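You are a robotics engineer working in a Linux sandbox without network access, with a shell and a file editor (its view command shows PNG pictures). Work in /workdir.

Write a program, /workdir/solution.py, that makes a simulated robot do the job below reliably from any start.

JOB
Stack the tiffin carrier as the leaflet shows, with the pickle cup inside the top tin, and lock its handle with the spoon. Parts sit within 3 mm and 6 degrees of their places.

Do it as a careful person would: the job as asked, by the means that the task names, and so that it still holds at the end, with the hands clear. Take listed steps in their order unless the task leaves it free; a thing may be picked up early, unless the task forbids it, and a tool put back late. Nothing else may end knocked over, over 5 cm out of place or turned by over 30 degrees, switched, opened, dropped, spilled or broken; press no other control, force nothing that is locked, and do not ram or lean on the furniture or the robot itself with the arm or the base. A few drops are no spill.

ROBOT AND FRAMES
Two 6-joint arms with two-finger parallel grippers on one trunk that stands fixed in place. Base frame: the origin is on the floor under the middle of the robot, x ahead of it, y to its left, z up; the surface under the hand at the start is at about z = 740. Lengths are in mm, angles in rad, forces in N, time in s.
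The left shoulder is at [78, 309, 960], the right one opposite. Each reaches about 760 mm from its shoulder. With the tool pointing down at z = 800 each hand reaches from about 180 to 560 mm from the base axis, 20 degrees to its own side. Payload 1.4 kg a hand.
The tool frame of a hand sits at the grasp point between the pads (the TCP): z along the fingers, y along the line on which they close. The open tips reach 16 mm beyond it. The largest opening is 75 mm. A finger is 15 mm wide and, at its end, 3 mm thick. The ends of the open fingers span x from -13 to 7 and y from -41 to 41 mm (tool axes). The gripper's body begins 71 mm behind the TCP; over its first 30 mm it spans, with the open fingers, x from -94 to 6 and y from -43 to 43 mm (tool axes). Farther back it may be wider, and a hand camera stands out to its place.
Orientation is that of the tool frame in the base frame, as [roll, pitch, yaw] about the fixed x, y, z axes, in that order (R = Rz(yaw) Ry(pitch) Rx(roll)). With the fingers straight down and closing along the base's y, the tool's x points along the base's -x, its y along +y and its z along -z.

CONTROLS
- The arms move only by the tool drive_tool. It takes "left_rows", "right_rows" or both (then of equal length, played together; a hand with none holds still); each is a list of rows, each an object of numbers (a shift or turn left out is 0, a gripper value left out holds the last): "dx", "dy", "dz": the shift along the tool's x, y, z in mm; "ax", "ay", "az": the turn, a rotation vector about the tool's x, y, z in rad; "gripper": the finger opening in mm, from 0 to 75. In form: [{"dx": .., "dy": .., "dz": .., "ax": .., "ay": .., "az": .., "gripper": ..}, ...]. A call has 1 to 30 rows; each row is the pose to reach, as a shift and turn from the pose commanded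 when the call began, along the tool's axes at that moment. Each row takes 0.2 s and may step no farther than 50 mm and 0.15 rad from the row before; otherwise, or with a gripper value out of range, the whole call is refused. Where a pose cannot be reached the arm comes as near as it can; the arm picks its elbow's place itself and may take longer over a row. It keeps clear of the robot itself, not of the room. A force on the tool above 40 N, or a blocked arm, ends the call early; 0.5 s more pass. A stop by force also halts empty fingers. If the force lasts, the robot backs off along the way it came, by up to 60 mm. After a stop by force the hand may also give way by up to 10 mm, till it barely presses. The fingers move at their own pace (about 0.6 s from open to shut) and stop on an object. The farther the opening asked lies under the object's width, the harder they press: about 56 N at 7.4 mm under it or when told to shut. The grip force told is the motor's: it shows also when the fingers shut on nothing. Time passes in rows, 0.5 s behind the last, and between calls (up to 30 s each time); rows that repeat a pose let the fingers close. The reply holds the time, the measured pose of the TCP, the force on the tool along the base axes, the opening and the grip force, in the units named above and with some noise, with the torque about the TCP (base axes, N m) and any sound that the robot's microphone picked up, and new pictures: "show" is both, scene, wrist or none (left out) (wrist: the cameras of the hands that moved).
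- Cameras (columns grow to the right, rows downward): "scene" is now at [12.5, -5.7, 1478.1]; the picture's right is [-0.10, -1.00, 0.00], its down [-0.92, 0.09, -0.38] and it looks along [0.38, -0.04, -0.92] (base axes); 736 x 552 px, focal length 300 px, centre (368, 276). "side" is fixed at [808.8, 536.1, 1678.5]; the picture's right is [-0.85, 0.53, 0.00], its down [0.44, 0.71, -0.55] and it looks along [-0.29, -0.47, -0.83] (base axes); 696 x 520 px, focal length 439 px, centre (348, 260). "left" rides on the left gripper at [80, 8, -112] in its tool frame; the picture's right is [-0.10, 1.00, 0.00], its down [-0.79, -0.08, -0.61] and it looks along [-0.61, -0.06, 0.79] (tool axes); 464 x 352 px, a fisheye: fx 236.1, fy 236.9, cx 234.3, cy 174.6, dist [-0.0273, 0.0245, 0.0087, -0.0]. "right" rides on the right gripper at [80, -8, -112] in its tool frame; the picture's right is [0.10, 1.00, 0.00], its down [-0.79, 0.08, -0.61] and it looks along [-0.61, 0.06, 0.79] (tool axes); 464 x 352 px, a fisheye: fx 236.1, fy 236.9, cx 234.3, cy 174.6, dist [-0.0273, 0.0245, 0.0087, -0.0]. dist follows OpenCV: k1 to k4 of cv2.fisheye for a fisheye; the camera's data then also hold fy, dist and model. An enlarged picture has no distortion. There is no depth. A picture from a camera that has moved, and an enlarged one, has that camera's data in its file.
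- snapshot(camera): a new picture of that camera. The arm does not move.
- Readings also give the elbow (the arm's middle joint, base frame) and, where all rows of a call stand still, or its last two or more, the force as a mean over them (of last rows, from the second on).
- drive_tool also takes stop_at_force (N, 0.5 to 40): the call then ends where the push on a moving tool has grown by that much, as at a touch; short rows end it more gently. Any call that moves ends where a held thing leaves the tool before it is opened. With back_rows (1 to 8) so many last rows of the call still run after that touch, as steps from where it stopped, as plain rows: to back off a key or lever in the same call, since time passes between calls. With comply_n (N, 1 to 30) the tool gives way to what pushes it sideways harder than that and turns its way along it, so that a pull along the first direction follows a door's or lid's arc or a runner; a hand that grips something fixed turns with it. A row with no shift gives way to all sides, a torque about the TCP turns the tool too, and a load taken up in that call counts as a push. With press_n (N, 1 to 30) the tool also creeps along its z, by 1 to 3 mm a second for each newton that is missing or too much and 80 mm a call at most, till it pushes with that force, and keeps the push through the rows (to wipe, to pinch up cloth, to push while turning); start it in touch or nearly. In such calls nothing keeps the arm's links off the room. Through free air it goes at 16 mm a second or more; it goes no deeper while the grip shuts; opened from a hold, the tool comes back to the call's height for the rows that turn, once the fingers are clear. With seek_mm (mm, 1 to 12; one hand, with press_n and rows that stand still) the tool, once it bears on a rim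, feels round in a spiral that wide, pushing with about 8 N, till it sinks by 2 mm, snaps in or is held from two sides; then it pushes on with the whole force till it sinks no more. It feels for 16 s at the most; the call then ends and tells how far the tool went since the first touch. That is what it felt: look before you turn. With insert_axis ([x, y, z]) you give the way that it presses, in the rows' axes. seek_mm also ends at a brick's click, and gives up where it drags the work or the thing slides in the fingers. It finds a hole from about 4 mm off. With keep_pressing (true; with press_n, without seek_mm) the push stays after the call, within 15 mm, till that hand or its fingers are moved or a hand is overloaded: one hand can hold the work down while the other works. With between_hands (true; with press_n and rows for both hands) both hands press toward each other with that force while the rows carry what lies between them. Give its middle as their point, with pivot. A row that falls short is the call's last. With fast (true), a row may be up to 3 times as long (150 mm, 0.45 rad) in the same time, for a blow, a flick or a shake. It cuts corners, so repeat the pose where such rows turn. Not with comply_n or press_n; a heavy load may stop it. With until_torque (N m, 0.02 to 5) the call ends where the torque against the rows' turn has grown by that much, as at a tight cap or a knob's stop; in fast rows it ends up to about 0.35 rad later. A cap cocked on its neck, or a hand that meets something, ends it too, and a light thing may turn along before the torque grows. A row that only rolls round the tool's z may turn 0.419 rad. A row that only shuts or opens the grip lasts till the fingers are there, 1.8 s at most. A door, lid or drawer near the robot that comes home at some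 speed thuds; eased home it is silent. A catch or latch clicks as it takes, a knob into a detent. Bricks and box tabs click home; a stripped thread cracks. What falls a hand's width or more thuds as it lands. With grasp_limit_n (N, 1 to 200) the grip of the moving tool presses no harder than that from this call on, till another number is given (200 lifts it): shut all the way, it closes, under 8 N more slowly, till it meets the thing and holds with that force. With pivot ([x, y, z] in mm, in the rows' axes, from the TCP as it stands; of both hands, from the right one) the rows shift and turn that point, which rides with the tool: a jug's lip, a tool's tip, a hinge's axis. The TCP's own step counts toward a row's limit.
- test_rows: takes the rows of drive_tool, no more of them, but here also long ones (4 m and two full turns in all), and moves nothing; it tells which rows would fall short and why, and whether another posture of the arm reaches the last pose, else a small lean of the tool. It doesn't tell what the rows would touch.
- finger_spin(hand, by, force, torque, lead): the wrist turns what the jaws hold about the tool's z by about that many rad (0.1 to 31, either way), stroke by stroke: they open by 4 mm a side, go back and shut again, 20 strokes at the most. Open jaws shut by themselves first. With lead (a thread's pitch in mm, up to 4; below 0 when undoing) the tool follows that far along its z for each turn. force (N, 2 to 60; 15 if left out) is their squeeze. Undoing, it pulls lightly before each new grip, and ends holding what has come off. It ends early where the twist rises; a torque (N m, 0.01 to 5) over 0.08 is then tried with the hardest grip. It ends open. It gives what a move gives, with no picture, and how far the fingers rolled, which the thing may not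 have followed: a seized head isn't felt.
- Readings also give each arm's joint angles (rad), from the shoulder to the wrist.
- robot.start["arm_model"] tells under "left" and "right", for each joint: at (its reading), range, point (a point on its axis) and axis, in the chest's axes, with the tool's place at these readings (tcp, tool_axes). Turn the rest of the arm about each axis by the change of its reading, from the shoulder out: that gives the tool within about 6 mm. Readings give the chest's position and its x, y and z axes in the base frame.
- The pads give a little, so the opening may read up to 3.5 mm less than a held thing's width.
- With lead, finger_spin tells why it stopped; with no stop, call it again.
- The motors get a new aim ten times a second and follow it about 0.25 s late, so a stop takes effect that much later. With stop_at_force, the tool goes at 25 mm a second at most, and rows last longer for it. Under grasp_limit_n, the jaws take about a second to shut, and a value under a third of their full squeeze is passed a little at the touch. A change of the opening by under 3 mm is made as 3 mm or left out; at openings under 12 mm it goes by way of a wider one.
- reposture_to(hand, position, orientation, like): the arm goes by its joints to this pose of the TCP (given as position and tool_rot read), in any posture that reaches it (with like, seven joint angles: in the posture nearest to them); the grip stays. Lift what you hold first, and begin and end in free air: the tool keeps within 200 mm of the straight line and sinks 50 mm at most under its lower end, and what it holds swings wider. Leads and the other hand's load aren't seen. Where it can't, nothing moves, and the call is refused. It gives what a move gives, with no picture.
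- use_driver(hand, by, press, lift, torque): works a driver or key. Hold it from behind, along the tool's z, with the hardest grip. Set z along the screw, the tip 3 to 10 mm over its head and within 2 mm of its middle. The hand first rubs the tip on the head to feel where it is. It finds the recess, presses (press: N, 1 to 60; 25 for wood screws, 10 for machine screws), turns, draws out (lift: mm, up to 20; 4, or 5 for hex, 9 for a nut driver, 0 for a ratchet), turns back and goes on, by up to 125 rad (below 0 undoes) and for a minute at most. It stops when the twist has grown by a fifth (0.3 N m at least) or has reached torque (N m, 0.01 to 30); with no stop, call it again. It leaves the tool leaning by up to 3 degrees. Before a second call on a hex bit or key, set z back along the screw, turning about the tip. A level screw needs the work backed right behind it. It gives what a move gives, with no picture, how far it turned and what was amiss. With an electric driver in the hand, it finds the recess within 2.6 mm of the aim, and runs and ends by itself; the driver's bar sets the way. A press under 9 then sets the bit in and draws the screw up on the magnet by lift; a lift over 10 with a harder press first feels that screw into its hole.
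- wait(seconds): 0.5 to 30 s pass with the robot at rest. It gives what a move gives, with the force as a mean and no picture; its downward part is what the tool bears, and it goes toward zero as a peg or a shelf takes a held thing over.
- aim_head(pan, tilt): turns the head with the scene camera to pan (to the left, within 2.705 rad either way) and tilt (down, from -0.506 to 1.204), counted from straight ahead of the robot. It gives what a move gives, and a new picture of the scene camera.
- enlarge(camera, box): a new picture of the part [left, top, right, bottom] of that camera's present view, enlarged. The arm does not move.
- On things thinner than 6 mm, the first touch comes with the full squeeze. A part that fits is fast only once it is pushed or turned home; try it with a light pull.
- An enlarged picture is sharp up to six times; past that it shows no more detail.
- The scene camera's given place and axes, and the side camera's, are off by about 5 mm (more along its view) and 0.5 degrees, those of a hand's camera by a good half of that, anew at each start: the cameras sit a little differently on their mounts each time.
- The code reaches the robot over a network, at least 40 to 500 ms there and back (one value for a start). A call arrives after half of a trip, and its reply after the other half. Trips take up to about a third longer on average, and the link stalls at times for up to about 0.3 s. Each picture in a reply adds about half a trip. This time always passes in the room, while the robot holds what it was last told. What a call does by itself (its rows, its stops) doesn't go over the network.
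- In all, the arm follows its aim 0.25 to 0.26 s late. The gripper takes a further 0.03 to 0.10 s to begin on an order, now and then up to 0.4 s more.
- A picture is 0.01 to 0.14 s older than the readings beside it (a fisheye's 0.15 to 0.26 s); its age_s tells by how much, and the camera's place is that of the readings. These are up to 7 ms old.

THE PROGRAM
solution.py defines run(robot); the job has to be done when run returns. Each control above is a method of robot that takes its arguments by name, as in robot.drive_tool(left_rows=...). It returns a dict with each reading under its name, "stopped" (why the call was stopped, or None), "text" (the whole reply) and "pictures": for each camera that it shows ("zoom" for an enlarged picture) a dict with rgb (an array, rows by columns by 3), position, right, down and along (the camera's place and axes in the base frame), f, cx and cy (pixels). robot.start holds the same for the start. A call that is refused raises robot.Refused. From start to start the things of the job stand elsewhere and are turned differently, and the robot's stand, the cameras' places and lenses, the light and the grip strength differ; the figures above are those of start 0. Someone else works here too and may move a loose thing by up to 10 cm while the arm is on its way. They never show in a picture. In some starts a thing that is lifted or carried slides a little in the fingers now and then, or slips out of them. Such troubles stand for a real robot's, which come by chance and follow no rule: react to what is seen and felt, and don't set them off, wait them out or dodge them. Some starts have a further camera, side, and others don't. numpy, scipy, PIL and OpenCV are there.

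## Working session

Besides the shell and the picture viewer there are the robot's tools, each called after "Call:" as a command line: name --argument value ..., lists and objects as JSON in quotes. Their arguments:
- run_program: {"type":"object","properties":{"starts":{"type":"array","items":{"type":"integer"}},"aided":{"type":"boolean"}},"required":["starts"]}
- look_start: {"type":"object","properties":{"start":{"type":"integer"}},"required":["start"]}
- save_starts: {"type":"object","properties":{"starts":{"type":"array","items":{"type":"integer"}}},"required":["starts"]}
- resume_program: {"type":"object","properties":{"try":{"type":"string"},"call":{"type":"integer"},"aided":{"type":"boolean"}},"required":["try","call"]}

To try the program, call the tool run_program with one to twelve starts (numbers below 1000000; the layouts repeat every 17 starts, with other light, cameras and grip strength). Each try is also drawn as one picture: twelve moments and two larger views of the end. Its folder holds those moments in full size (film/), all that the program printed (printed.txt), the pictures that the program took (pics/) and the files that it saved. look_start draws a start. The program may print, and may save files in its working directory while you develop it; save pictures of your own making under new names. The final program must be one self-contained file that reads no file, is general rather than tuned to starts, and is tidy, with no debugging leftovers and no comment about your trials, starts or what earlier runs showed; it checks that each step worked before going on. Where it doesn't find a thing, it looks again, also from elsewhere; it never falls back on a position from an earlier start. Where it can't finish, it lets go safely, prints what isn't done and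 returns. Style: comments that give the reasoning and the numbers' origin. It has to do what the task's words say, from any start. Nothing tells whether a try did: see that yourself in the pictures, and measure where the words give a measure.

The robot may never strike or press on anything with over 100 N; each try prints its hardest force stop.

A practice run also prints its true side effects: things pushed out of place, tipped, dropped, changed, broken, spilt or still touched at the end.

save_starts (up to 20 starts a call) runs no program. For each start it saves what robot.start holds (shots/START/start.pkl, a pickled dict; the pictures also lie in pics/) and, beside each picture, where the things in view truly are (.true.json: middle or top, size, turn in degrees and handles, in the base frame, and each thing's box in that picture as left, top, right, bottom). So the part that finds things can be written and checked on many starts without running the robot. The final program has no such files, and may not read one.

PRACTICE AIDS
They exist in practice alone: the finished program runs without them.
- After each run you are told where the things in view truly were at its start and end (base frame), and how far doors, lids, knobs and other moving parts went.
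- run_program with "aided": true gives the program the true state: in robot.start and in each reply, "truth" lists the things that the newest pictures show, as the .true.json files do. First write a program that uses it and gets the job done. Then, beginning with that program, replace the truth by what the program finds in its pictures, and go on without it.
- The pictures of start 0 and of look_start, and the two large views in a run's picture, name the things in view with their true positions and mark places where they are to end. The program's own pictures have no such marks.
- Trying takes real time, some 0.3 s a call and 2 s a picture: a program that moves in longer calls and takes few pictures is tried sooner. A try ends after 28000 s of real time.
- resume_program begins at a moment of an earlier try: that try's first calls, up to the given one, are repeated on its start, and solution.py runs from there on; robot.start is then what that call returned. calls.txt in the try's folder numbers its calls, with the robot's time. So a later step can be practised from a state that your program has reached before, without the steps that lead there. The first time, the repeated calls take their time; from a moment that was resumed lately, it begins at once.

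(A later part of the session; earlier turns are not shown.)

View /workdir/view/a.png

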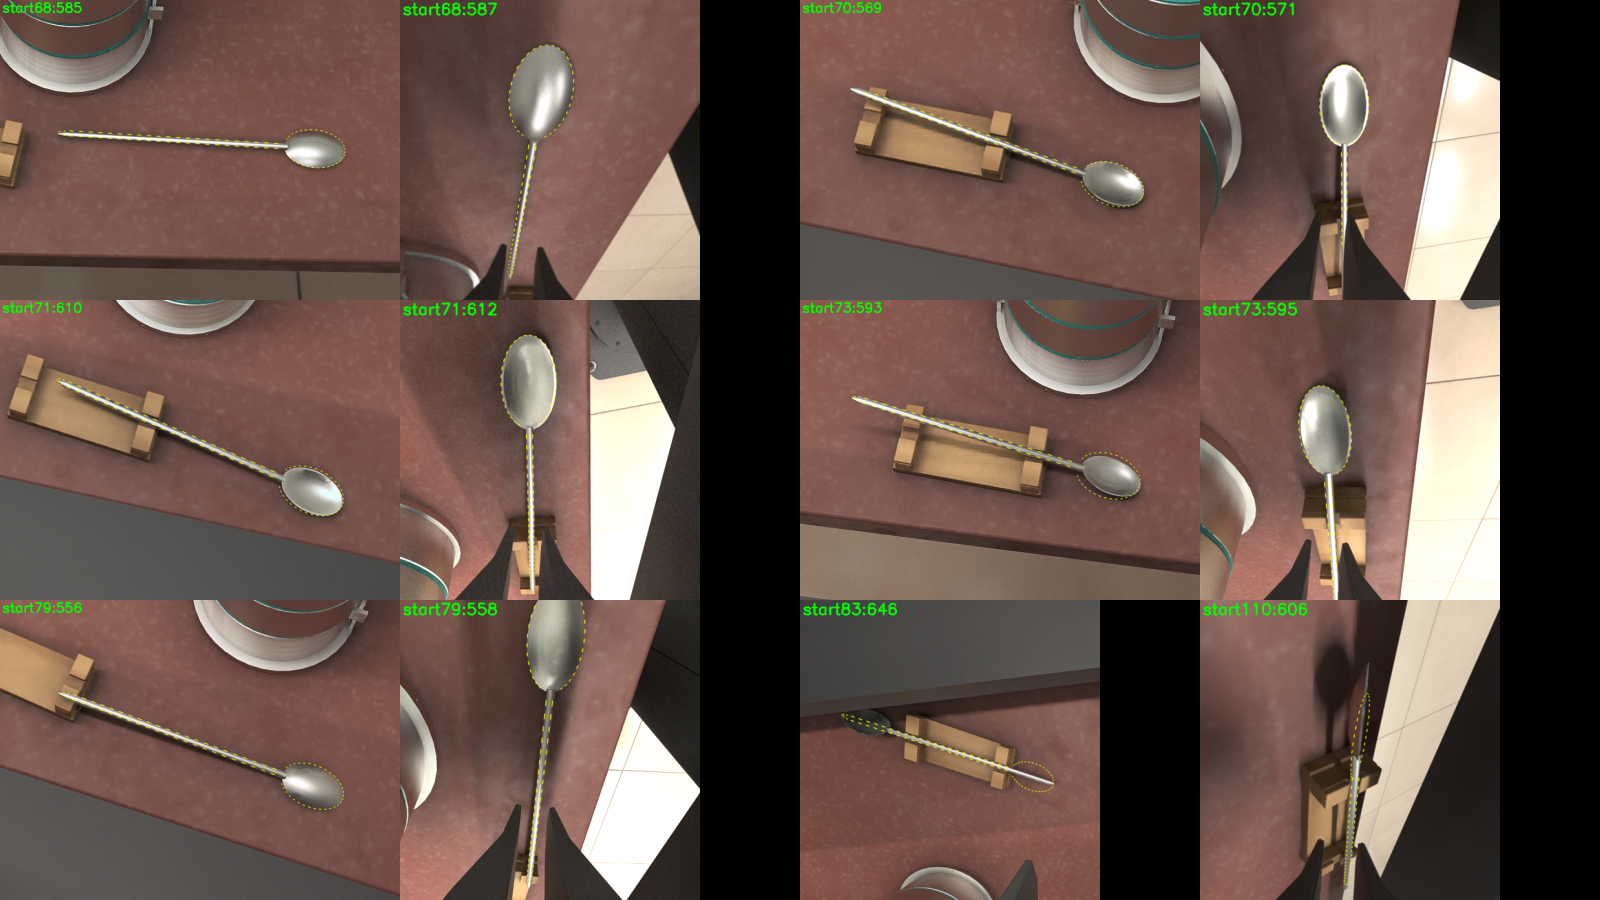

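```bash
cd /workdir; ls; wc -l src/*
```

```text
bak
dev
exp
mk.sh
pics
runs
shots
solution.py
src
start0
tools
var
view
   176 src/10_geom.py
   591 src/20_vision.py
   361 src/30_plan.py
   236 src/40_arm.py
   319 src/50_bench.py
   672 src/60_job.py
  2355 total
```

```bash
cd /workdir; cat src/60_job.py
```

```text
# --------------------------------------------------------------------- job

# Ways to a goal are lists of stops: a shift from it, in its axes laid level, and the mm allowed.
ON_TO_TABLE = [(48 * Z, np.inf), (14 * Z, 2.5)]

# Held by its shank, the spoon goes in till the fingers near the handle, 49 mm short of home.
# Its tip comes over the handle's end 102 mm before that, and to the first post 91 mm before.
THREADED = pose((49, 0, 1.2), ON_REST[:3, :3])  # from its seat, in the middle of the window
THREADING = [(149 * X + 6 * Z, np.inf), (110 * X + 4 * Z, 1.5), (98 * X + 3 * Z, 1.5),
             (95 * X, 0.7), (84 * X, 1.3), (65 * X, 1.8), (33 * X, 2.5), (0 * X, 2.5)]
# In the frame's axes, where the left hand looks on meanwhile: so that it hides nothing from the
# head, and sees the shank against the table, from 50 degrees further round.
WITNESS = pose((-62, 43, 318), tool_axes(-20 * DEG, 36 * DEG, 40 * DEG))
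# With its bowl level the spoon stands on an edge of its shank, and would roll 15 degrees to a
# flat. So it is left just short of level, leaning on the windows' sides.
LEANING = rot(2.7 * DEG * X)
CUP_SQUEEZE = 20  # N; the thin cup would give under the full grip


def way_down(kind, z):
    """The way to a seat at height z in the frame."""
    clear = POST_TOP - z  # how high the part must be held to pass over the posts
    if kind == "lid":
        # It passes the posts by under 2 mm, so it comes in between them from the far side,
        # where its round edge finds the gap. Its plug is 18 mm deep, and tight for the last 8.
        return [(62 * Y + 48 * Z, np.inf), (26 * Y + 26 * Z, 2.0), (23 * Z, 1.0), (12 * Z, 2.5)]
    if kind == "tin":  # its foot passes the posts' tips, then its lugs, 29 mm up, take them
        stops = [(clear + 28, np.inf), (clear + 6, 0.9), (clear - 18, 1.5),
                 *[(h, 2.0) for h in np.arange(clear - 55, 25, -50)], (9, 1.5)]
    elif kind == "cup":  # no seat centres it, so it is steered till it stands
        stops = [(clear + 12, np.inf), (50, 2.0), (22, 1.5), (5, 1.2), (-1.5, 0.7)]
    else:
        stops = [(clear + 28, np.inf), (clear + 5, 0.8), (clear - 8, 1.8), (6, 1.8)]
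    return [(height * Z, slack) for height, slack in stops]


def in_base_axes(stops, goal):
    return [(rot(Z * yaw_of(goal)) @ shift, slack) for shift, slack in stops]


class Move:
    """One way to bring a part to a goal, and what it costs; its stops are in the base axes."""

    def __init__(self, cost=np.inf, part=None, hand=None, grasp=None, goal=None):
        self.cost, self.part, self.hand, self.grasp, self.goal = cost, part, hand, grasp, goal
        self.stops, self.stacking = ON_TO_TABLE, False

    @property
    def lift(self):
        """How far the part is first raised; one that sits badly goes back to its first stop."""
        if self.stacking and self.part.distance(self.goal) < 40:
            return Z * (self.stops[0][0][2] + self.goal[2, 3] - self.part.place[2, 3])
        # The heavy frame sags.
        return Z * (48 if self.part.kind == "frame" else 32) + self.part.out_from_plate

    def has_route(self, solids):
        tool = self.grasp.tool
        return route(self.hand, shifted(self.part.place @ tool, self.lift),
                     shifted(self.goal @ tool, self.stops[0][0]),
                     laden_balls(self.grasp.width, self.part.kind, inv(tool)), solids) is not None


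def cheapest(moves):
    return min(moves, key=lambda move: move.cost, default=Move())


class Job:
    def __init__(self, robot):
        self.rig = Rig(robot)
        self.arms = self.rig.arms
        self.bench = Bench(self.rig)
        self.site = None
        self.repeats = 0  # of the last touch on this part: pressing a lid, levelling the spoon
        self.tried = []  # the grasps used on this layer; a retry rather takes another

    # Planning

    def arrivals(self, kind, goal, solids, stops):
        """For each hand and family of grasps: (cost, grasp) for setting a part down at goal."""
        entry = np.array([shift for shift, _ in stops])
        watched = shifted(goal, entry[1])
        # The share of its edges that the gripper may well hide from the head camera.
        bearable = {"lid": 0.55, "cup": 1.0}.get(kind, 0.4)

        def further_cost(hand, grasp):
            tool = watched @ grasp.tool
            bodies = [apply(tool, body) for body in gripper_bodies(grasp.width)]
            drawn = Drawn(kind, watched, self.bench.plan.view, bodies + link_bodies(hand, tool))
            hidden = (1 - len(drawn.pixels) / drawn.total) / bearable
            return grasp.cost + hidden**4 if hidden < 1.25 else np.inf

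        return {(hand, family): found for hand in self.arms for family, found
                in best_by_family(hand, kind, goal, solids, entry, further_cost).items()}

    def direct_moves(self, part, goal, arrivals, solids):
        """The moves to goal in a single grasp, best first."""
        moves = []
        for hand in self.arms:
            for family, (cost, grasp) in best_by_family(hand, part.kind, part.place, solids).items():
                if (hand, family) in arrivals:
                    more, twin = arrivals[hand, family]
                    more += 1.5 * self.tried.count((part.kind, hand, family))
                    moves.append(Move(cost + more, part, hand, grasp,
                                      goal @ twin.tool @ inv(grasp.tool)))
        return sorted(moves, key=lambda move: move.cost)

    def move_aside(self, part, site, onward):
        """The best move to a free spot; onward(place) is the cost of going on from there."""
        bench = self.bench
        solids = bench.solids(part)
        hands = [hand for hand in self.arms if best_by_family(hand, part.kind, part.place, solids)]

        def awkwardness(spot):  # an arm is most at ease about 330 mm ahead of its foot
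            return min((norm(spot - ARM_FOOT[hand] * [1, 0.8, 0] - [330, 0, TABLE])
                        for hand in hands), default=0)

        spots, best = [], Move()
        for spot in sorted(bench.free_spots(part, site), key=awkwardness):
            if len(spots) >= 8 or best.cost < 4 + 2 * len(spots):
                break
            if all(norm(spot - other) > 60 for other in spots):
                spots.append(spot)
                for yaw in [0] if part.kind in ROUND else np.arange(-180, 0, 30) * DEG:
                    goal = level(spot, yaw) @ (OFF_REST if part.kind == "spoon" else np.eye(4))
                    arrivals = self.arrivals(part.kind, goal, solids, ON_TO_TABLE)
                    move = cheapest(self.direct_moves(part, goal, arrivals, solids))
                    if move.cost < best.cost:
                        move.cost += onward(goal)
                    if move.cost < best.cost and move.has_route(solids):
                        best = move
        return best

    def move_toward(self, part, goal, stops):
        """The move to goal, or to a spot where the part can be taken anew if that is easier."""
        solids, stacking = self.bench.solids(part), stops is not ON_TO_TABLE
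        stops = in_base_axes(stops, goal)
        arrivals = self.arrivals(part.kind, goal, solids, stops)
        direct = Move()
        for move in self.direct_moves(part, goal, arrivals, solids)[:12]:
            move.stops, move.stacking = stops, stacking
            if move.has_route(solids):
                direct = move
                break
        if direct.cost < 10:
            return direct
        detour = self.move_aside(part, goal, lambda place: 3 + cheapest(self.direct_moves(
            Part(part.kind, place), goal, arrivals, solids)).cost)
        return cheapest([direct, detour])

    def blockers(self, site):
        """Loose parts so near the site that the frame, or later the hand, would lack room."""
        room = {"tin": 150, "lid": 140, "cup": 125, "handle": 165, "spoon": 0}
        return [part for part in self.bench.loose if part.distance(site) < room[part.kind]]

    def choose_site(self):
        """Where to stack: in reach of both hands, with the posts square to the head's sight.

        The camera judges depth worst, and that way the posts' tapered tips forgive the most.
        """
        bench = self.bench
        spoons = bench.parts_of("spoon")
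        fixed = bench.fixtures + [solid for spoon in spoons
                                  for solid in part_solids("spoon", spoon.place)]

        def cost(site):
            x, y, _ = foot = site[:3, 3]
            low = min(solid.distance(foot + Z * 15) for solid in fixed)
            high = min(solid.distance(foot + Z * 200) for solid in bench.fixtures)
            reach = np.hypot(x - 60, abs(y) + 300)  # of the farther arm
            return ((max(reach - 410, 0) / 22) ** 2 + (max(350 - x, 0) / 20) ** 2
                    + (max(110 - low, 0) / 27) ** 4 + (max(200 - high, 0) / 15) ** 2
                    + 2.5 * len(self.blockers(site)))

        def spoon_cost(site, spoon):
            """Of fetching it from between the robot's plate and the stack, with room to spare."""
            site = shifted(site, -12 * X)
            solids = [plate_moved(10)] + [solid for kind, z in [("frame", 0), *LAYERS]
                                          for solid in part_solids(kind, shifted(site, Z * z))]
            goal = site @ SPOON_SEAT @ THREADED
            arrivals = self.arrivals("spoon", goal, solids, in_base_axes(THREADING, goal))
            return min(cheapest(self.direct_moves(spoon, goal, arrivals, solids)).cost, 40)

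        best, least = None, np.inf
        for site in sorted((bench.facing_head(np.array([x, y, TABLE]))
                            for x in range(320, 500, 10) for y in range(-140, 141, 10)), key=cost):
            if cost(site) < least - 2:  # no way with the spoon costs less than that
                total = cost(site) + sum(spoon_cost(site, spoon) for spoon in spoons)
                if total < least:
                    best, least = site, total
        return best

    # Looking

    def edge_on(self, arm, part):
        """Whether a strong lean has brought the hand's camera down to the plane of the rim."""
        sight = self.rig.camera(arm.hand)[:3, 3] - apply(part.place, Z[None] * HEIGHT["tin"])[0]
        return part.kind == "tin" and unit(sight) @ part.place[:3, 2] < np.sin(13 * DEG)

    def sight_part(self, arm, part, span):
        """Learns from the hand's camera where the tool truly is against a standing part."""
        if self.edge_on(arm, part):
            return
        hiding = arm.bodies(fingers_only=True)
        if arm.load:  # it hides the part's top only as far as it stands above that
            body, top = Part(arm.load.kind, arm.tool @ arm.load.in_hand).body, part.body[:, 2].max()
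            if body[:, 2].max() > top:
                hiding.append(np.maximum(body, (-np.inf, -np.inf, top)))
        view = self.rig.enlarged(arm.hand, part.body, span / 2 + 4)
        model, spread, turn = self.bench.model(part, close=True), FREE, 8 * DEG
        # From right above, these show their turn less well than they did at the first look.
        if span < 20 and model in ("frame", "spoon"):
            spread, turn = spreads(10, 6, 0.5, 0.5), 0
        elif span < 20 and model in ("handle", "spoon on table"):
            spread, turn = spreads(10, 6, 2, 3), 3 * DEG
        fit = locate(model, part.place, view, span, spread, turn, self.bench.hiders(part), hiding)
        if not (fit.good and arm.seen_at(part.place @ inv(fit.place) @ arm.tool)):
            raise Setback(f"the {part.kind} isn't where it was")

    def sight_load(self, arm):
        """Learns from the hand's camera how the load sits in the fingers."""
        load = arm.load
        if not arm.holds:
            raise Setback(f"the {load.kind} has slipped out")
        part = Part(load.kind, arm.tool @ load.in_hand)
        # The cup and the spoon show well only against the table, so they are taken to sit as gripped.
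        if part.kind not in ("cup", "spoon") and not self.edge_on(arm, part):
            view = self.rig.enlarged(arm.hand, part.body, 10)
            fit = locate(part.kind, part.place, view, 14, turn=14 * DEG,
                         bodies=arm.bodies(fingers_only=True))
            if fit.good and (fit.share > 0.7 or apart(fit.place, part.place) < 8):
                load.in_hand = inv(arm.tool) @ fit.place

    def watch(self, arm, arrived, stacking):
        """Learns where the load truly is, and the frame if stacking.

        On arrival the tool may be some centimetres off; after that it strays but little.
        """
        load, bench = arm.load, self.bench
        span, spread = (32, spreads(20, 6, 4, 5)) if arrived else (10, spreads(10, 2.5, 1.5, 3))
        # The head camera judges the height and tilt of small parts poorly. Past the cup and the
        # handle, the hand's own camera sees the stack; the spoon has the other hand as a witness.
        by_hand = stacking and load.kind in ("cup", "handle")
        witnessed = stacking and load.kind == "spoon"
        if arrived or by_hand:
            self.sight_load(arm)
        if by_hand:
            self.sight_part(arm, bench.stack[-1], span)
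            if load.kind == "cup":
                return
            spread = spreads(10, 0.8, 0.4, 5)
        part = Part(load.kind, arm.tool @ load.in_hand)
        points = np.vstack([part.body, bench.frame.body]) if stacking else part.body
        view = self.rig.enlarged("scene", points, span)
        riders = [apply(inv(part.place), body) for body in arm.bodies()]
        # With a post behind the hand, a search for the frame's turn would go astray.
        fit = locate(bench.model(part), part.place, view, span, spread,
                     0 if part.kind == "frame" else 9 * DEG, riders + bench.hiders(part))
        sure = fit.good
        if witnessed and fit.share > 0.5:  # two views make up for how little each shows
            fit = self.witness(fit.place, view, riders, arrived)
            sure = fit.share > 0.5
            if not sure and not arrived and apart(fit.place, part.place) < 2.5:
                return  # a post may hide it from the witness; the head has it where it should be
        if not (sure and arm.seen_at(fit.place @ inv(load.in_hand))):
            if arrived:
                raise Setback(f"the {load.kind} isn't seen in the hand")
            self.watch(arm, True, stacking)  # it may have slid in the fingers
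        elif stacking:
            hands = [body for each in self.arms.values() for body in each.bodies()]
            fit = locate("frame", bench.frame.place, view, 8, spreads(4, 0.01, 0.001, 0.6), 0,
                         bench.hiders(bench.frame), hands + [Part(load.kind, fit.place).body])
            if fit.share > 0.6 and fit.seen > 0.15:
                bench.frame.place = fit.place
            elif arrived and fit.share < 0.4:
                raise Setback("the frame isn't where it was")

    def post_witness(self):
< truncated lines 280-357 >
...rame.distance(stood) > 9
                if miss < 1.3 * slack or caught:
                    break
            if miss > 3 * slack or caught:
                raise Setback(f"the {load.kind} doesn't line up with its place")
        return frame.place @ inv(stood) @ goal

    def carry(self, move):
        """Takes the part to its goal and lets it go there."""
        kind, stacking = move.part.kind, move.stacking
        arm = self.close_on(move, CUP_SQUEEZE if kind == "cup" else 200)
        lifted = shifted(arm.tool, move.lift)
        if move.lift[0]:  # first out of its rest's notches
            arm.glide(shifted(arm.tool, 11 * Z))
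        arm.glide(lifted)
        self.sight_load(arm)
        outside = shifted(move.goal, move.stops[0][0]) @ inv(arm.load.in_hand)
        arm.travel(outside, self.bench.solids(move.part))
        if kind == "spoon" and stacking:
            self.thread(arm, move, outside)
            return
        self.watch(arm, True, stacking)
        goal = self.guide(arm, move.goal, move.stops[1:], stacking)
        if move.stops[-1][0][2] > 0:  # the soft arm aims a little too low, so that it surely stands
            arm.glide(shifted(goal, -2.5 * Z) @ inv(arm.load.in_hand), stride=4)
        if stacking and kind == "lid":
            self.press_lid(arm)
        self.let_go(arm, outside)
        if not stacking:
            move.part.place = move.goal
            if kind != "frame":
                self.bench.loose.append(move.part)

    def thread(self, arm, move, outside):
        """Puts the spoon through the first window, and tips it till it all but hangs there."""
        frame = self.bench.frame
        in_frame = inv(frame.place) @ move.goal
        self.post_witness()
        for tries_left in (2, 1, 0):  # backing off is far safer than putting it back on its rest
            try:
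                self.watch(arm, True, False)
                # By the head alone, the tip may be some mm nearer to the handle than it seems.
                before = move.stops[1][0] + 6 * move.goal[:3, 0]
                arm.glide(shifted(frame.place @ in_frame, before) @ inv(arm.load.in_hand))
                arm.way_out = arm.reading_for(outside)
                self.watch(arm, True, True)
                self.guide(arm, frame.place @ in_frame, move.stops[1:], True)
                break
            except Setback as setback:
                if not (tries_left and arm.holds and arm.aim_is_sure):
                    raise
                print("Trying again:", setback)
                arm.back_out()
        window = frame.place @ pose((POST_X, 0, SILL + WINDOW / 2))
        arm.load.origin = arm.way_out = None
        arm.glide(window @ pose(0 * Z, rot(12 * DEG * Y)) @ inv(window) @ arm.tool, 7)
        self.let_go(arm)

    def centre_cup(self, cup):
        """Shifts the cup to the middle of its tin, just off the floor."""
        goal, solids = matched("cup", self.bench.seat(), cup.place), self.bench.solids()

        def further_cost(hand, grasp):
            return grasp.cost + strain(hand, (goal @ grasp.tool @ grasp.way_in)[None],
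                                       gripper_balls(grasp.opening), solids)[0]

        move = cheapest(
            Move(cost + 1.5 * self.tried.count(("cup", hand, family)), cup, hand, grasp, goal)
            for hand in self.arms for family, (cost, grasp)
            in best_by_family(hand, "cup", cup.place, solids, None, further_cost).items())
        if move.part is None:
            raise Setback("the fingers have no room round the cup")
        arm = self.close_on(move, CUP_SQUEEZE)
        arm.glide(shifted(arm.tool, 6 * Z))
        self.guide(arm, goal, way_down("cup", 0)[-2:], True)
        self.let_go(arm, shifted(arm.tool, 80 * Z))

    def press_lid(self, arm):
        """A lid takes up to 25 N; the joints' friction may add to that, so a retry is harder."""
        self.repeats += 1
        arm.load.origin = None  # pulling it out now would lift the tin with it
        arm.press_down(27 if self.repeats == 1 else 35)

    def let_go(self, arm, away=None):
        grasp, arm.load = arm.load.grasp, None
        arm.grip(grasp.opening)
        arm.glide(shifted(arm.tool @ grasp.way_in[1], 8 * Z), 15)
        if away is not None and away[2, 3] > arm.tool[2, 3]:
            arm.glide(away, 20)

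    # The steps

    def prepare(self):
        for arm in self.arms.values():
            sure = arm.measure_mount()
            self.park(arm)
            if not sure:
                arm.measure_mount()
        self.bench.first_survey()
        for kind in ("spoon", "handle", "cup"):  # they bear on the site
            self.search(kind)
        self.site = self.choose_site()

    def set_out_frame(self):
        """One move toward having the frame stand on the site; tells if it already does."""
        site, frame = self.site, self.bench.frame
        shift, turn = offset(site, frame.place)
        if norm(shift) < 20 and norm(turn) < 12 * DEG:
            return True
        moves = [self.move_aside(part, site, lambda place: 0) for part in self.blockers(site)]
        move = cheapest(moves or [self.move_toward(frame, site, ON_TO_TABLE)])
        if move.part is None:
            raise Setback("no way to move the frame into reach")
        self.carry(move)
        return False

    def search(self, kind):
        """The loose parts of a kind. The hands look for any that the head can't see."""
        bench = self.bench
        bench.find_loose()
        for hand, y in (("right", -40), ("left", 190), ("right", -300), ("left", 450)):
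            if not bench.parts_of(kind):
                arm = self.arms[hand]
                arm.travel(pose((255, y, 985), tool_axes(0, -10 * DEG)), bench.solids(), 75)
                # The readings leave the camera some degrees off; a known part tells by how much.
                known = [part for part in bench.loose + (bench.stack[-1:] or [bench.frame])
                         if part.kind != "cup"]
                for part in sorted(known, key=lambda part: part.distance(arm.tool))[:3]:
                    with contextlib.suppress(Setback):
                        self.sight_part(arm, part, 36)
                        break
                bench.find_under(hand, kind)
                self.park(arm)
        return bench.parts_of(kind)

    def add_layer(self, tried):
        """One move toward having the next layer seated; tells if it already is."""
        bench = self.bench
        kind, z = LAYERS[len(bench.layers)]
        top = bench.next_layer() if tried else None
        if top and bench.accept(top):
            self.repeats, self.tried = 0, []
            return True
        if top and kind == "cup":
            self.centre_cup(top)
            return False
        if tried and not top and bench.cup_has_slid():
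            return False
        parts = [top] if top else self.search(kind)
        if not top and not bench.layers and not self.set_out_frame():
            return False
        seat, stops = bench.seat(), way_down(kind, z)
        move = cheapest(self.move_toward(part, seat, stops) for part in parts)
        if move.part is None:
            raise Setback(f"no {kind} is in view and in reach")
        if top and kind == "lid" and top.place[2, 3] < seat[2, 3] + 11 and tilt_of(top.place) < 5 * DEG:
            arm = self.close_on(move)  # it is in the tin, but not home
            self.press_lid(arm)
            self.let_go(arm, shifted(arm.tool, seat[:3, :3] @ stops[0][0]))
        else:
            self.carry(move)
        return False

    def lock(self, tried):
        """One move toward having the spoon through both posts; tells if it already is."""
        bench = self.bench
        spoon, seat = tried and bench.spoon_in_posts(), bench.spoon_seat()
        if not spoon:
            bench.loose = []  # its place is taken anew, against the stack that now stands by it
            move = cheapest(self.move_toward(spoon, seat @ THREADED, THREADING)
                            for spoon in self.search("spoon"))
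            if move.part is None:
                raise Setback("the spoon isn't in view and in reach")
            self.carry(move)
            return False
        lie = inv(seat) @ spoon.place
        move = cheapest(Move(cost, spoon, "right", grasp, seat) for cost, grasp in best_by_family(
            "right", "bowl", spoon.place, bench.solids(), None, own_cost).values())
        # The windows leave it 1.3 mm of play to each side, which counts toward the 3 mm allowed.
        if abs(lie[0, 3]) < 1.6 and abs(lie[1, 3]) < 2.2 and norm(lie[1:3, 0]) < 2.5 * DEG:
            if abs(roll_of(lie)) < 4.4 * DEG:
                return True
            self.repeats += 1
            if self.repeats > 7 or move.part is None:
                print("The handle is locked, but the spoon's bowl isn't level.")
                return True
        if move.part:
            self.slide_home(move)
        elif lie[0, 3] > 25:
            self.roll_spoon(spoon)
        else:
            raise Setback("the spoon's bowl isn't in reach")
        return False

    def roll_spoon(self, spoon):
        """Takes the hanging spoon by its neck, and rolls it toward where its bowl can be pinched."""
        wrong = roll_of(spoon.place) - roll_of(THREADED)
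        turn = np.clip(-wrong, -35 * DEG, 35 * DEG)
        grasp = Grasp("spoon", "neck", 42 * X, 9, np.pi, 20 * DEG, 0, wrong + turn / 2, (4.5, 22))
        move = Move(0, spoon, "right", grasp, spoon.place @ pose(0 * X, rot(turn * X)))
        arm = self.close_on(move)
        arm.load.origin = None
        arm.glide(move.goal @ inv(arm.load.in_hand))
        self.let_go(arm)

    def slide_home(self, move):
        """Steers the spoon into the second post, pinching its bowl so lightly that it pivots."""
        arm, seat = self.close_on(move, 8), self.bench.spoon_seat
        arm.load.origin = None
        post = POST_X - SPOON_SEAT[0, 3]

        def lying():
            return inv(seat()) @ arm.tool @ arm.load.in_hand

        # Laid level, it no longer tips the handle, and shows to the left hand under the arch.
        arm.glide(seat() @ pose(lying()[0, 3] * X, LEANING) @ inv(arm.load.in_hand), 7)
        self.post_witness()
        self.watch(arm, True, True)
        rolled = rot(roll_of(lying()) * X)  # kept as it is: between the fingers it shows poorly
        # It rides on the first sill like a lever. Once it lies level, that sill's height is
        # known; then its tip is aimed at the second window, which it meets 23 mm short of home.
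        sill, home = 0.0, -1.3  # the opening fingers draw it back by that much
        for stops in ([(47, 2.2)], [(29, 0.8), (16, 1.6), (home, 1.6)]):
            goal = (seat() @ pose((post, 0, sill), rot(Y * (1 - sill) / (2 * POST_X)))
                    @ pose(-post * X, rolled))
            self.guide(arm, goal, [(short * goal[:3, 0], slack) for short, slack in stops
                                   if short < lying()[0, 3] + 9], True)
            here = lying()
            # A third of what one look shows of it is noise.
            sill = np.clip(here[2, 3] + here[2, 0] * (post - here[0, 3]), -1.5, 2) * 2 / 3
        for _ in range(3):
            short = lying()[0, 3] - home
            if abs(short) < 0.7:
                break
            arm.glide(shifted(arm.tool, -short * seat()[:3, 0]), slack=0.5, loose=0 * Z)
            self.watch(arm, False, True)
        # The shank meets the windows' sides when the bowl is 2.1 mm off the middle.
        across = apply(lying(), BOWL * X[None])[0, 1]
        arm.glide(shifted(arm.tool, -(3.5 + across) * seat()[:3, 1]), 2)
        self.let_go(arm)

    def recover(self):
        """Sets down whatever is held where it came from, and parks the hands, a free one first."""
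        for arm in sorted(self.arms.values(), key=lambda arm: bool(arm.load)):
            load = arm.load
            if load and (load.origin is None or not arm.holds):
                arm.load = None
                arm.grip(load.grasp.opening)
            arm.back_out()
            safe = TABLE + POST_TOP + (55 if arm.load else 25)
            if arm.tool[2, 3] < safe or not arm.aim_is_sure:
                near = bool(self.bench.frame) and self.bench.frame.distance(arm.tool) < 130
                arm.rise_to(max(safe * near, arm.tool[2, 3] + (15 if near else 45)))
            if arm.load:
                tool = load.origin @ inv(load.in_hand)
                frame = self.bench.frame if load.kind == "frame" else None
                lift = Z * 45 + Part(load.kind, load.origin).out_from_plate
                arm.travel(shifted(tool, lift), self.bench.solids(frame))
                arm.shift, arm.skew = offset(load.origin_reading, load.origin @ load.grasp.tool)
                arm.glide(shifted(tool, Z * (30 if frame else 12)), slack=1.0)
                arm.follow([arm.reading_for(shifted(tool, -Z * 2))], 5, stop_at_force=15)
                self.let_go(arm, shifted(tool, lift + 20 * Z))
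                arm.rise_to(arm.tool[2, 3])
            self.park(arm)

    def achieve(self, step):
        """Repeats a step, with a new look before each move, till it finds itself done."""
        setbacks, upset = 0, False
        for tries in range(20):
            try:
                if upset:
                    self.recover()
                    upset = False
                if tries:
                    for arm in self.arms.values():
                        self.park(arm)
                    self.bench.find_frame()
                if step(tries > 0):
                    return
            except (Setback, self.rig.robot.Refused) as setback:
                setbacks, upset = setbacks + 1, True
                if setbacks == 7:
                    raise
                print("Trying again:", setback)
        raise Setback("too many tries")

    def finish(self):
        while len(self.bench.layers) < len(LAYERS):
            self.achieve(self.add_layer)
        self.achieve(self.lock)

    def give_up(self):
        """Frees and parks the hands. What can't be put back is lowered till it stands."""
        troubles = (Setback, self.rig.robot.Refused)
        with contextlib.suppress(*troubles):
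            self.recover()
        for arm in self.arms.values():
            with contextlib.suppress(*troubles):
                if arm.load:
                    down = shifted(arm.reading, Z * (TABLE - arm.tool[2, 3]))
                    arm.follow(straight(arm.reading, down), 5, stop_at_force=12)
                    self.let_go(arm)
                self.park(arm)


def run(robot):
    job = None
    try:
        job = Job(robot)
        job.prepare()
        job.finish()
    except (Setback, robot.Refused) as setback:
        if job:
            job.give_up()
        left = [kind for kind, _ in LAYERS[len(job.bench.layers) if job else 0:]] + ["spoon"]
        print(f"Not done, as {setback}. Still to go on: {', '.join(left)}.")
```

```bash
cd /workdir; sed -n 278,360p src/60_job.py
```

```text
    def post_witness(self):
        """Brings the left hand's camera to the stack, and learns its pose from the handle."""
        arm, bench = self.arms["left"], self.bench
        # It steps back along its sight from an upright right hand, to keep 45 mm off that wrist.
        upright = max(1 - self.arms["right"].load.grasp.lean / (20 * DEG), 0)
        post = bench.frame.place @ shifted(WITNESS, upright * np.array([-30, 10, 30]))
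        arm.travel(post, bench.solids(), 75)
        self.sight_part(arm, bench.stack[-1], 40)
        arm.glide(post)
        self.sight_part(arm, bench.stack[-1], 12)

    def witness(self, place, head_view, riders, unsure):
        """The spoon's pose by the head's view and the left hand's together."""
        spoon = Part("spoon", place)
        bodies = [apply(place, body) for body in riders + self.bench.hiders(spoon)]
        view = self.rig.enlarged("left", spoon.body, 25 if unsure else 12)
        fingers = self.arms["left"].bodies(fingers_only=True)
        sights = [("spoon", head_view, bodies), ("spoon shank", view, bodies + fingers)]
        return triangulate(place, sights, 16 if unsure else 6,
                           spreads(20, 10, 5, 5, roll=6 if unsure else 0.05))

    # Handling

    def park(self, arm):
        """Takes the arm out of the head camera's sight, but not beyond the table's edge."""
        side = np.sign(ARM_FOOT[arm.hand][1])
        edge = abs(self.bench.table[3 if side > 0 else 2])
        swing = side * np.arcsin(np.clip((edge - 335) / 304, 0.2, 0.9))
        tool = pose(ARM_FOOT[arm.hand] + rot(Z * swing) @ (200, 0, 30), tool_axes(swing, 0))
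        if apart(arm.tool, tool) > 25:
            arm.travel(tool, self.bench.solids())

    def close_on(self, move, squeeze=200):
        """Comes down on the part by the hand's camera, and grips it."""
        arm, part, grasp = self.arms[move.hand], move.part, move.grasp
        self.tried.append((part.kind, move.hand, grasp.family))
        first, over, around = part.place @ grasp.tool @ grasp.way_in
        arm.travel(first, self.bench.solids(), grasp.opening)
        self.bench.forget(part)  # whatever happens now, it will have to be looked for anew
        landmark = part.kind == "cup" and self.bench.tin_round(part) or part
        self.sight_part(arm, landmark, 36)
        for stop, slack in ((over, 2.0), (around, 1.2)):
            arm.way_out, reading = arm.reading, arm.reading_for(stop)
            if apart(reading, off_plate(reading[None], arm.opening)[0]) > 3 * slack:
                raise Setback("the robot's plate is in the way")
            for _ in range(5):
                arm.glide(stop, slack=slack, loose=0 * Z)
                self.sight_part(arm, landmark, 10)
                if apart(arm.tool, stop) < 1.3 * slack:
                    break
            if apart(arm.tool, stop) > 3.5 * slack:
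                raise Setback(f"the fingers don't get round the {part.kind}")
        arm.grip(0, grasp_limit_n=squeeze)
        if not grasp.width / 2 < arm.opening < grasp.width + 4:
            arm.grip(grasp.opening)
            raise Setback(f"the fingers missed the {part.kind}")
        arm.load, arm.way_out = Load(part.kind, grasp, part.place, arm.reading_for(around)), None
        # What the tool was off its mark stays, save along the line on which the fingers close.
        arm.load.in_hand = shifted(arm.load.in_hand, (inv(arm.tool) @ around)[:3, 3] * [1, 0, 1])
        return arm

    def guide(self, arm, goal, stops, stacking):
        """Brings the load through its stops, looking and correcting at each.

        Returns the goal, which goes with the frame if that is nudged on the way.
        """
        load, frame = arm.load, self.bench.frame
        stood = frame.place
        # What counts is the end that goes in first, across the way that it goes.
        spoon = load.kind == "spoon"
        lead, way = pose(-100 * X * spoon), goal[:3, 0] if spoon else Z
        for index, (shift, slack) in enumerate(stops):
            stop = inv(stood) @ shifted(goal, shift)
            for _ in range(6):
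                arm.glide(frame.place @ stop @ inv(load.in_hand), 7, slack * (1 - 0.35 * spoon), way)
                self.watch(arm, False, stacking)
                miss = apart(arm.tool @ load.in_hand @ lead, frame.place @ stop @ lead, way)
                # Once it is lined up, a wide miss means that it is caught, and mustn't be forced.
                caught = index > 0 and miss > 5.5 or frame.distance(stood) > 9
                if miss < 1.3 * slack or caught:
                    break
            if miss > 3 * slack or caught:
```

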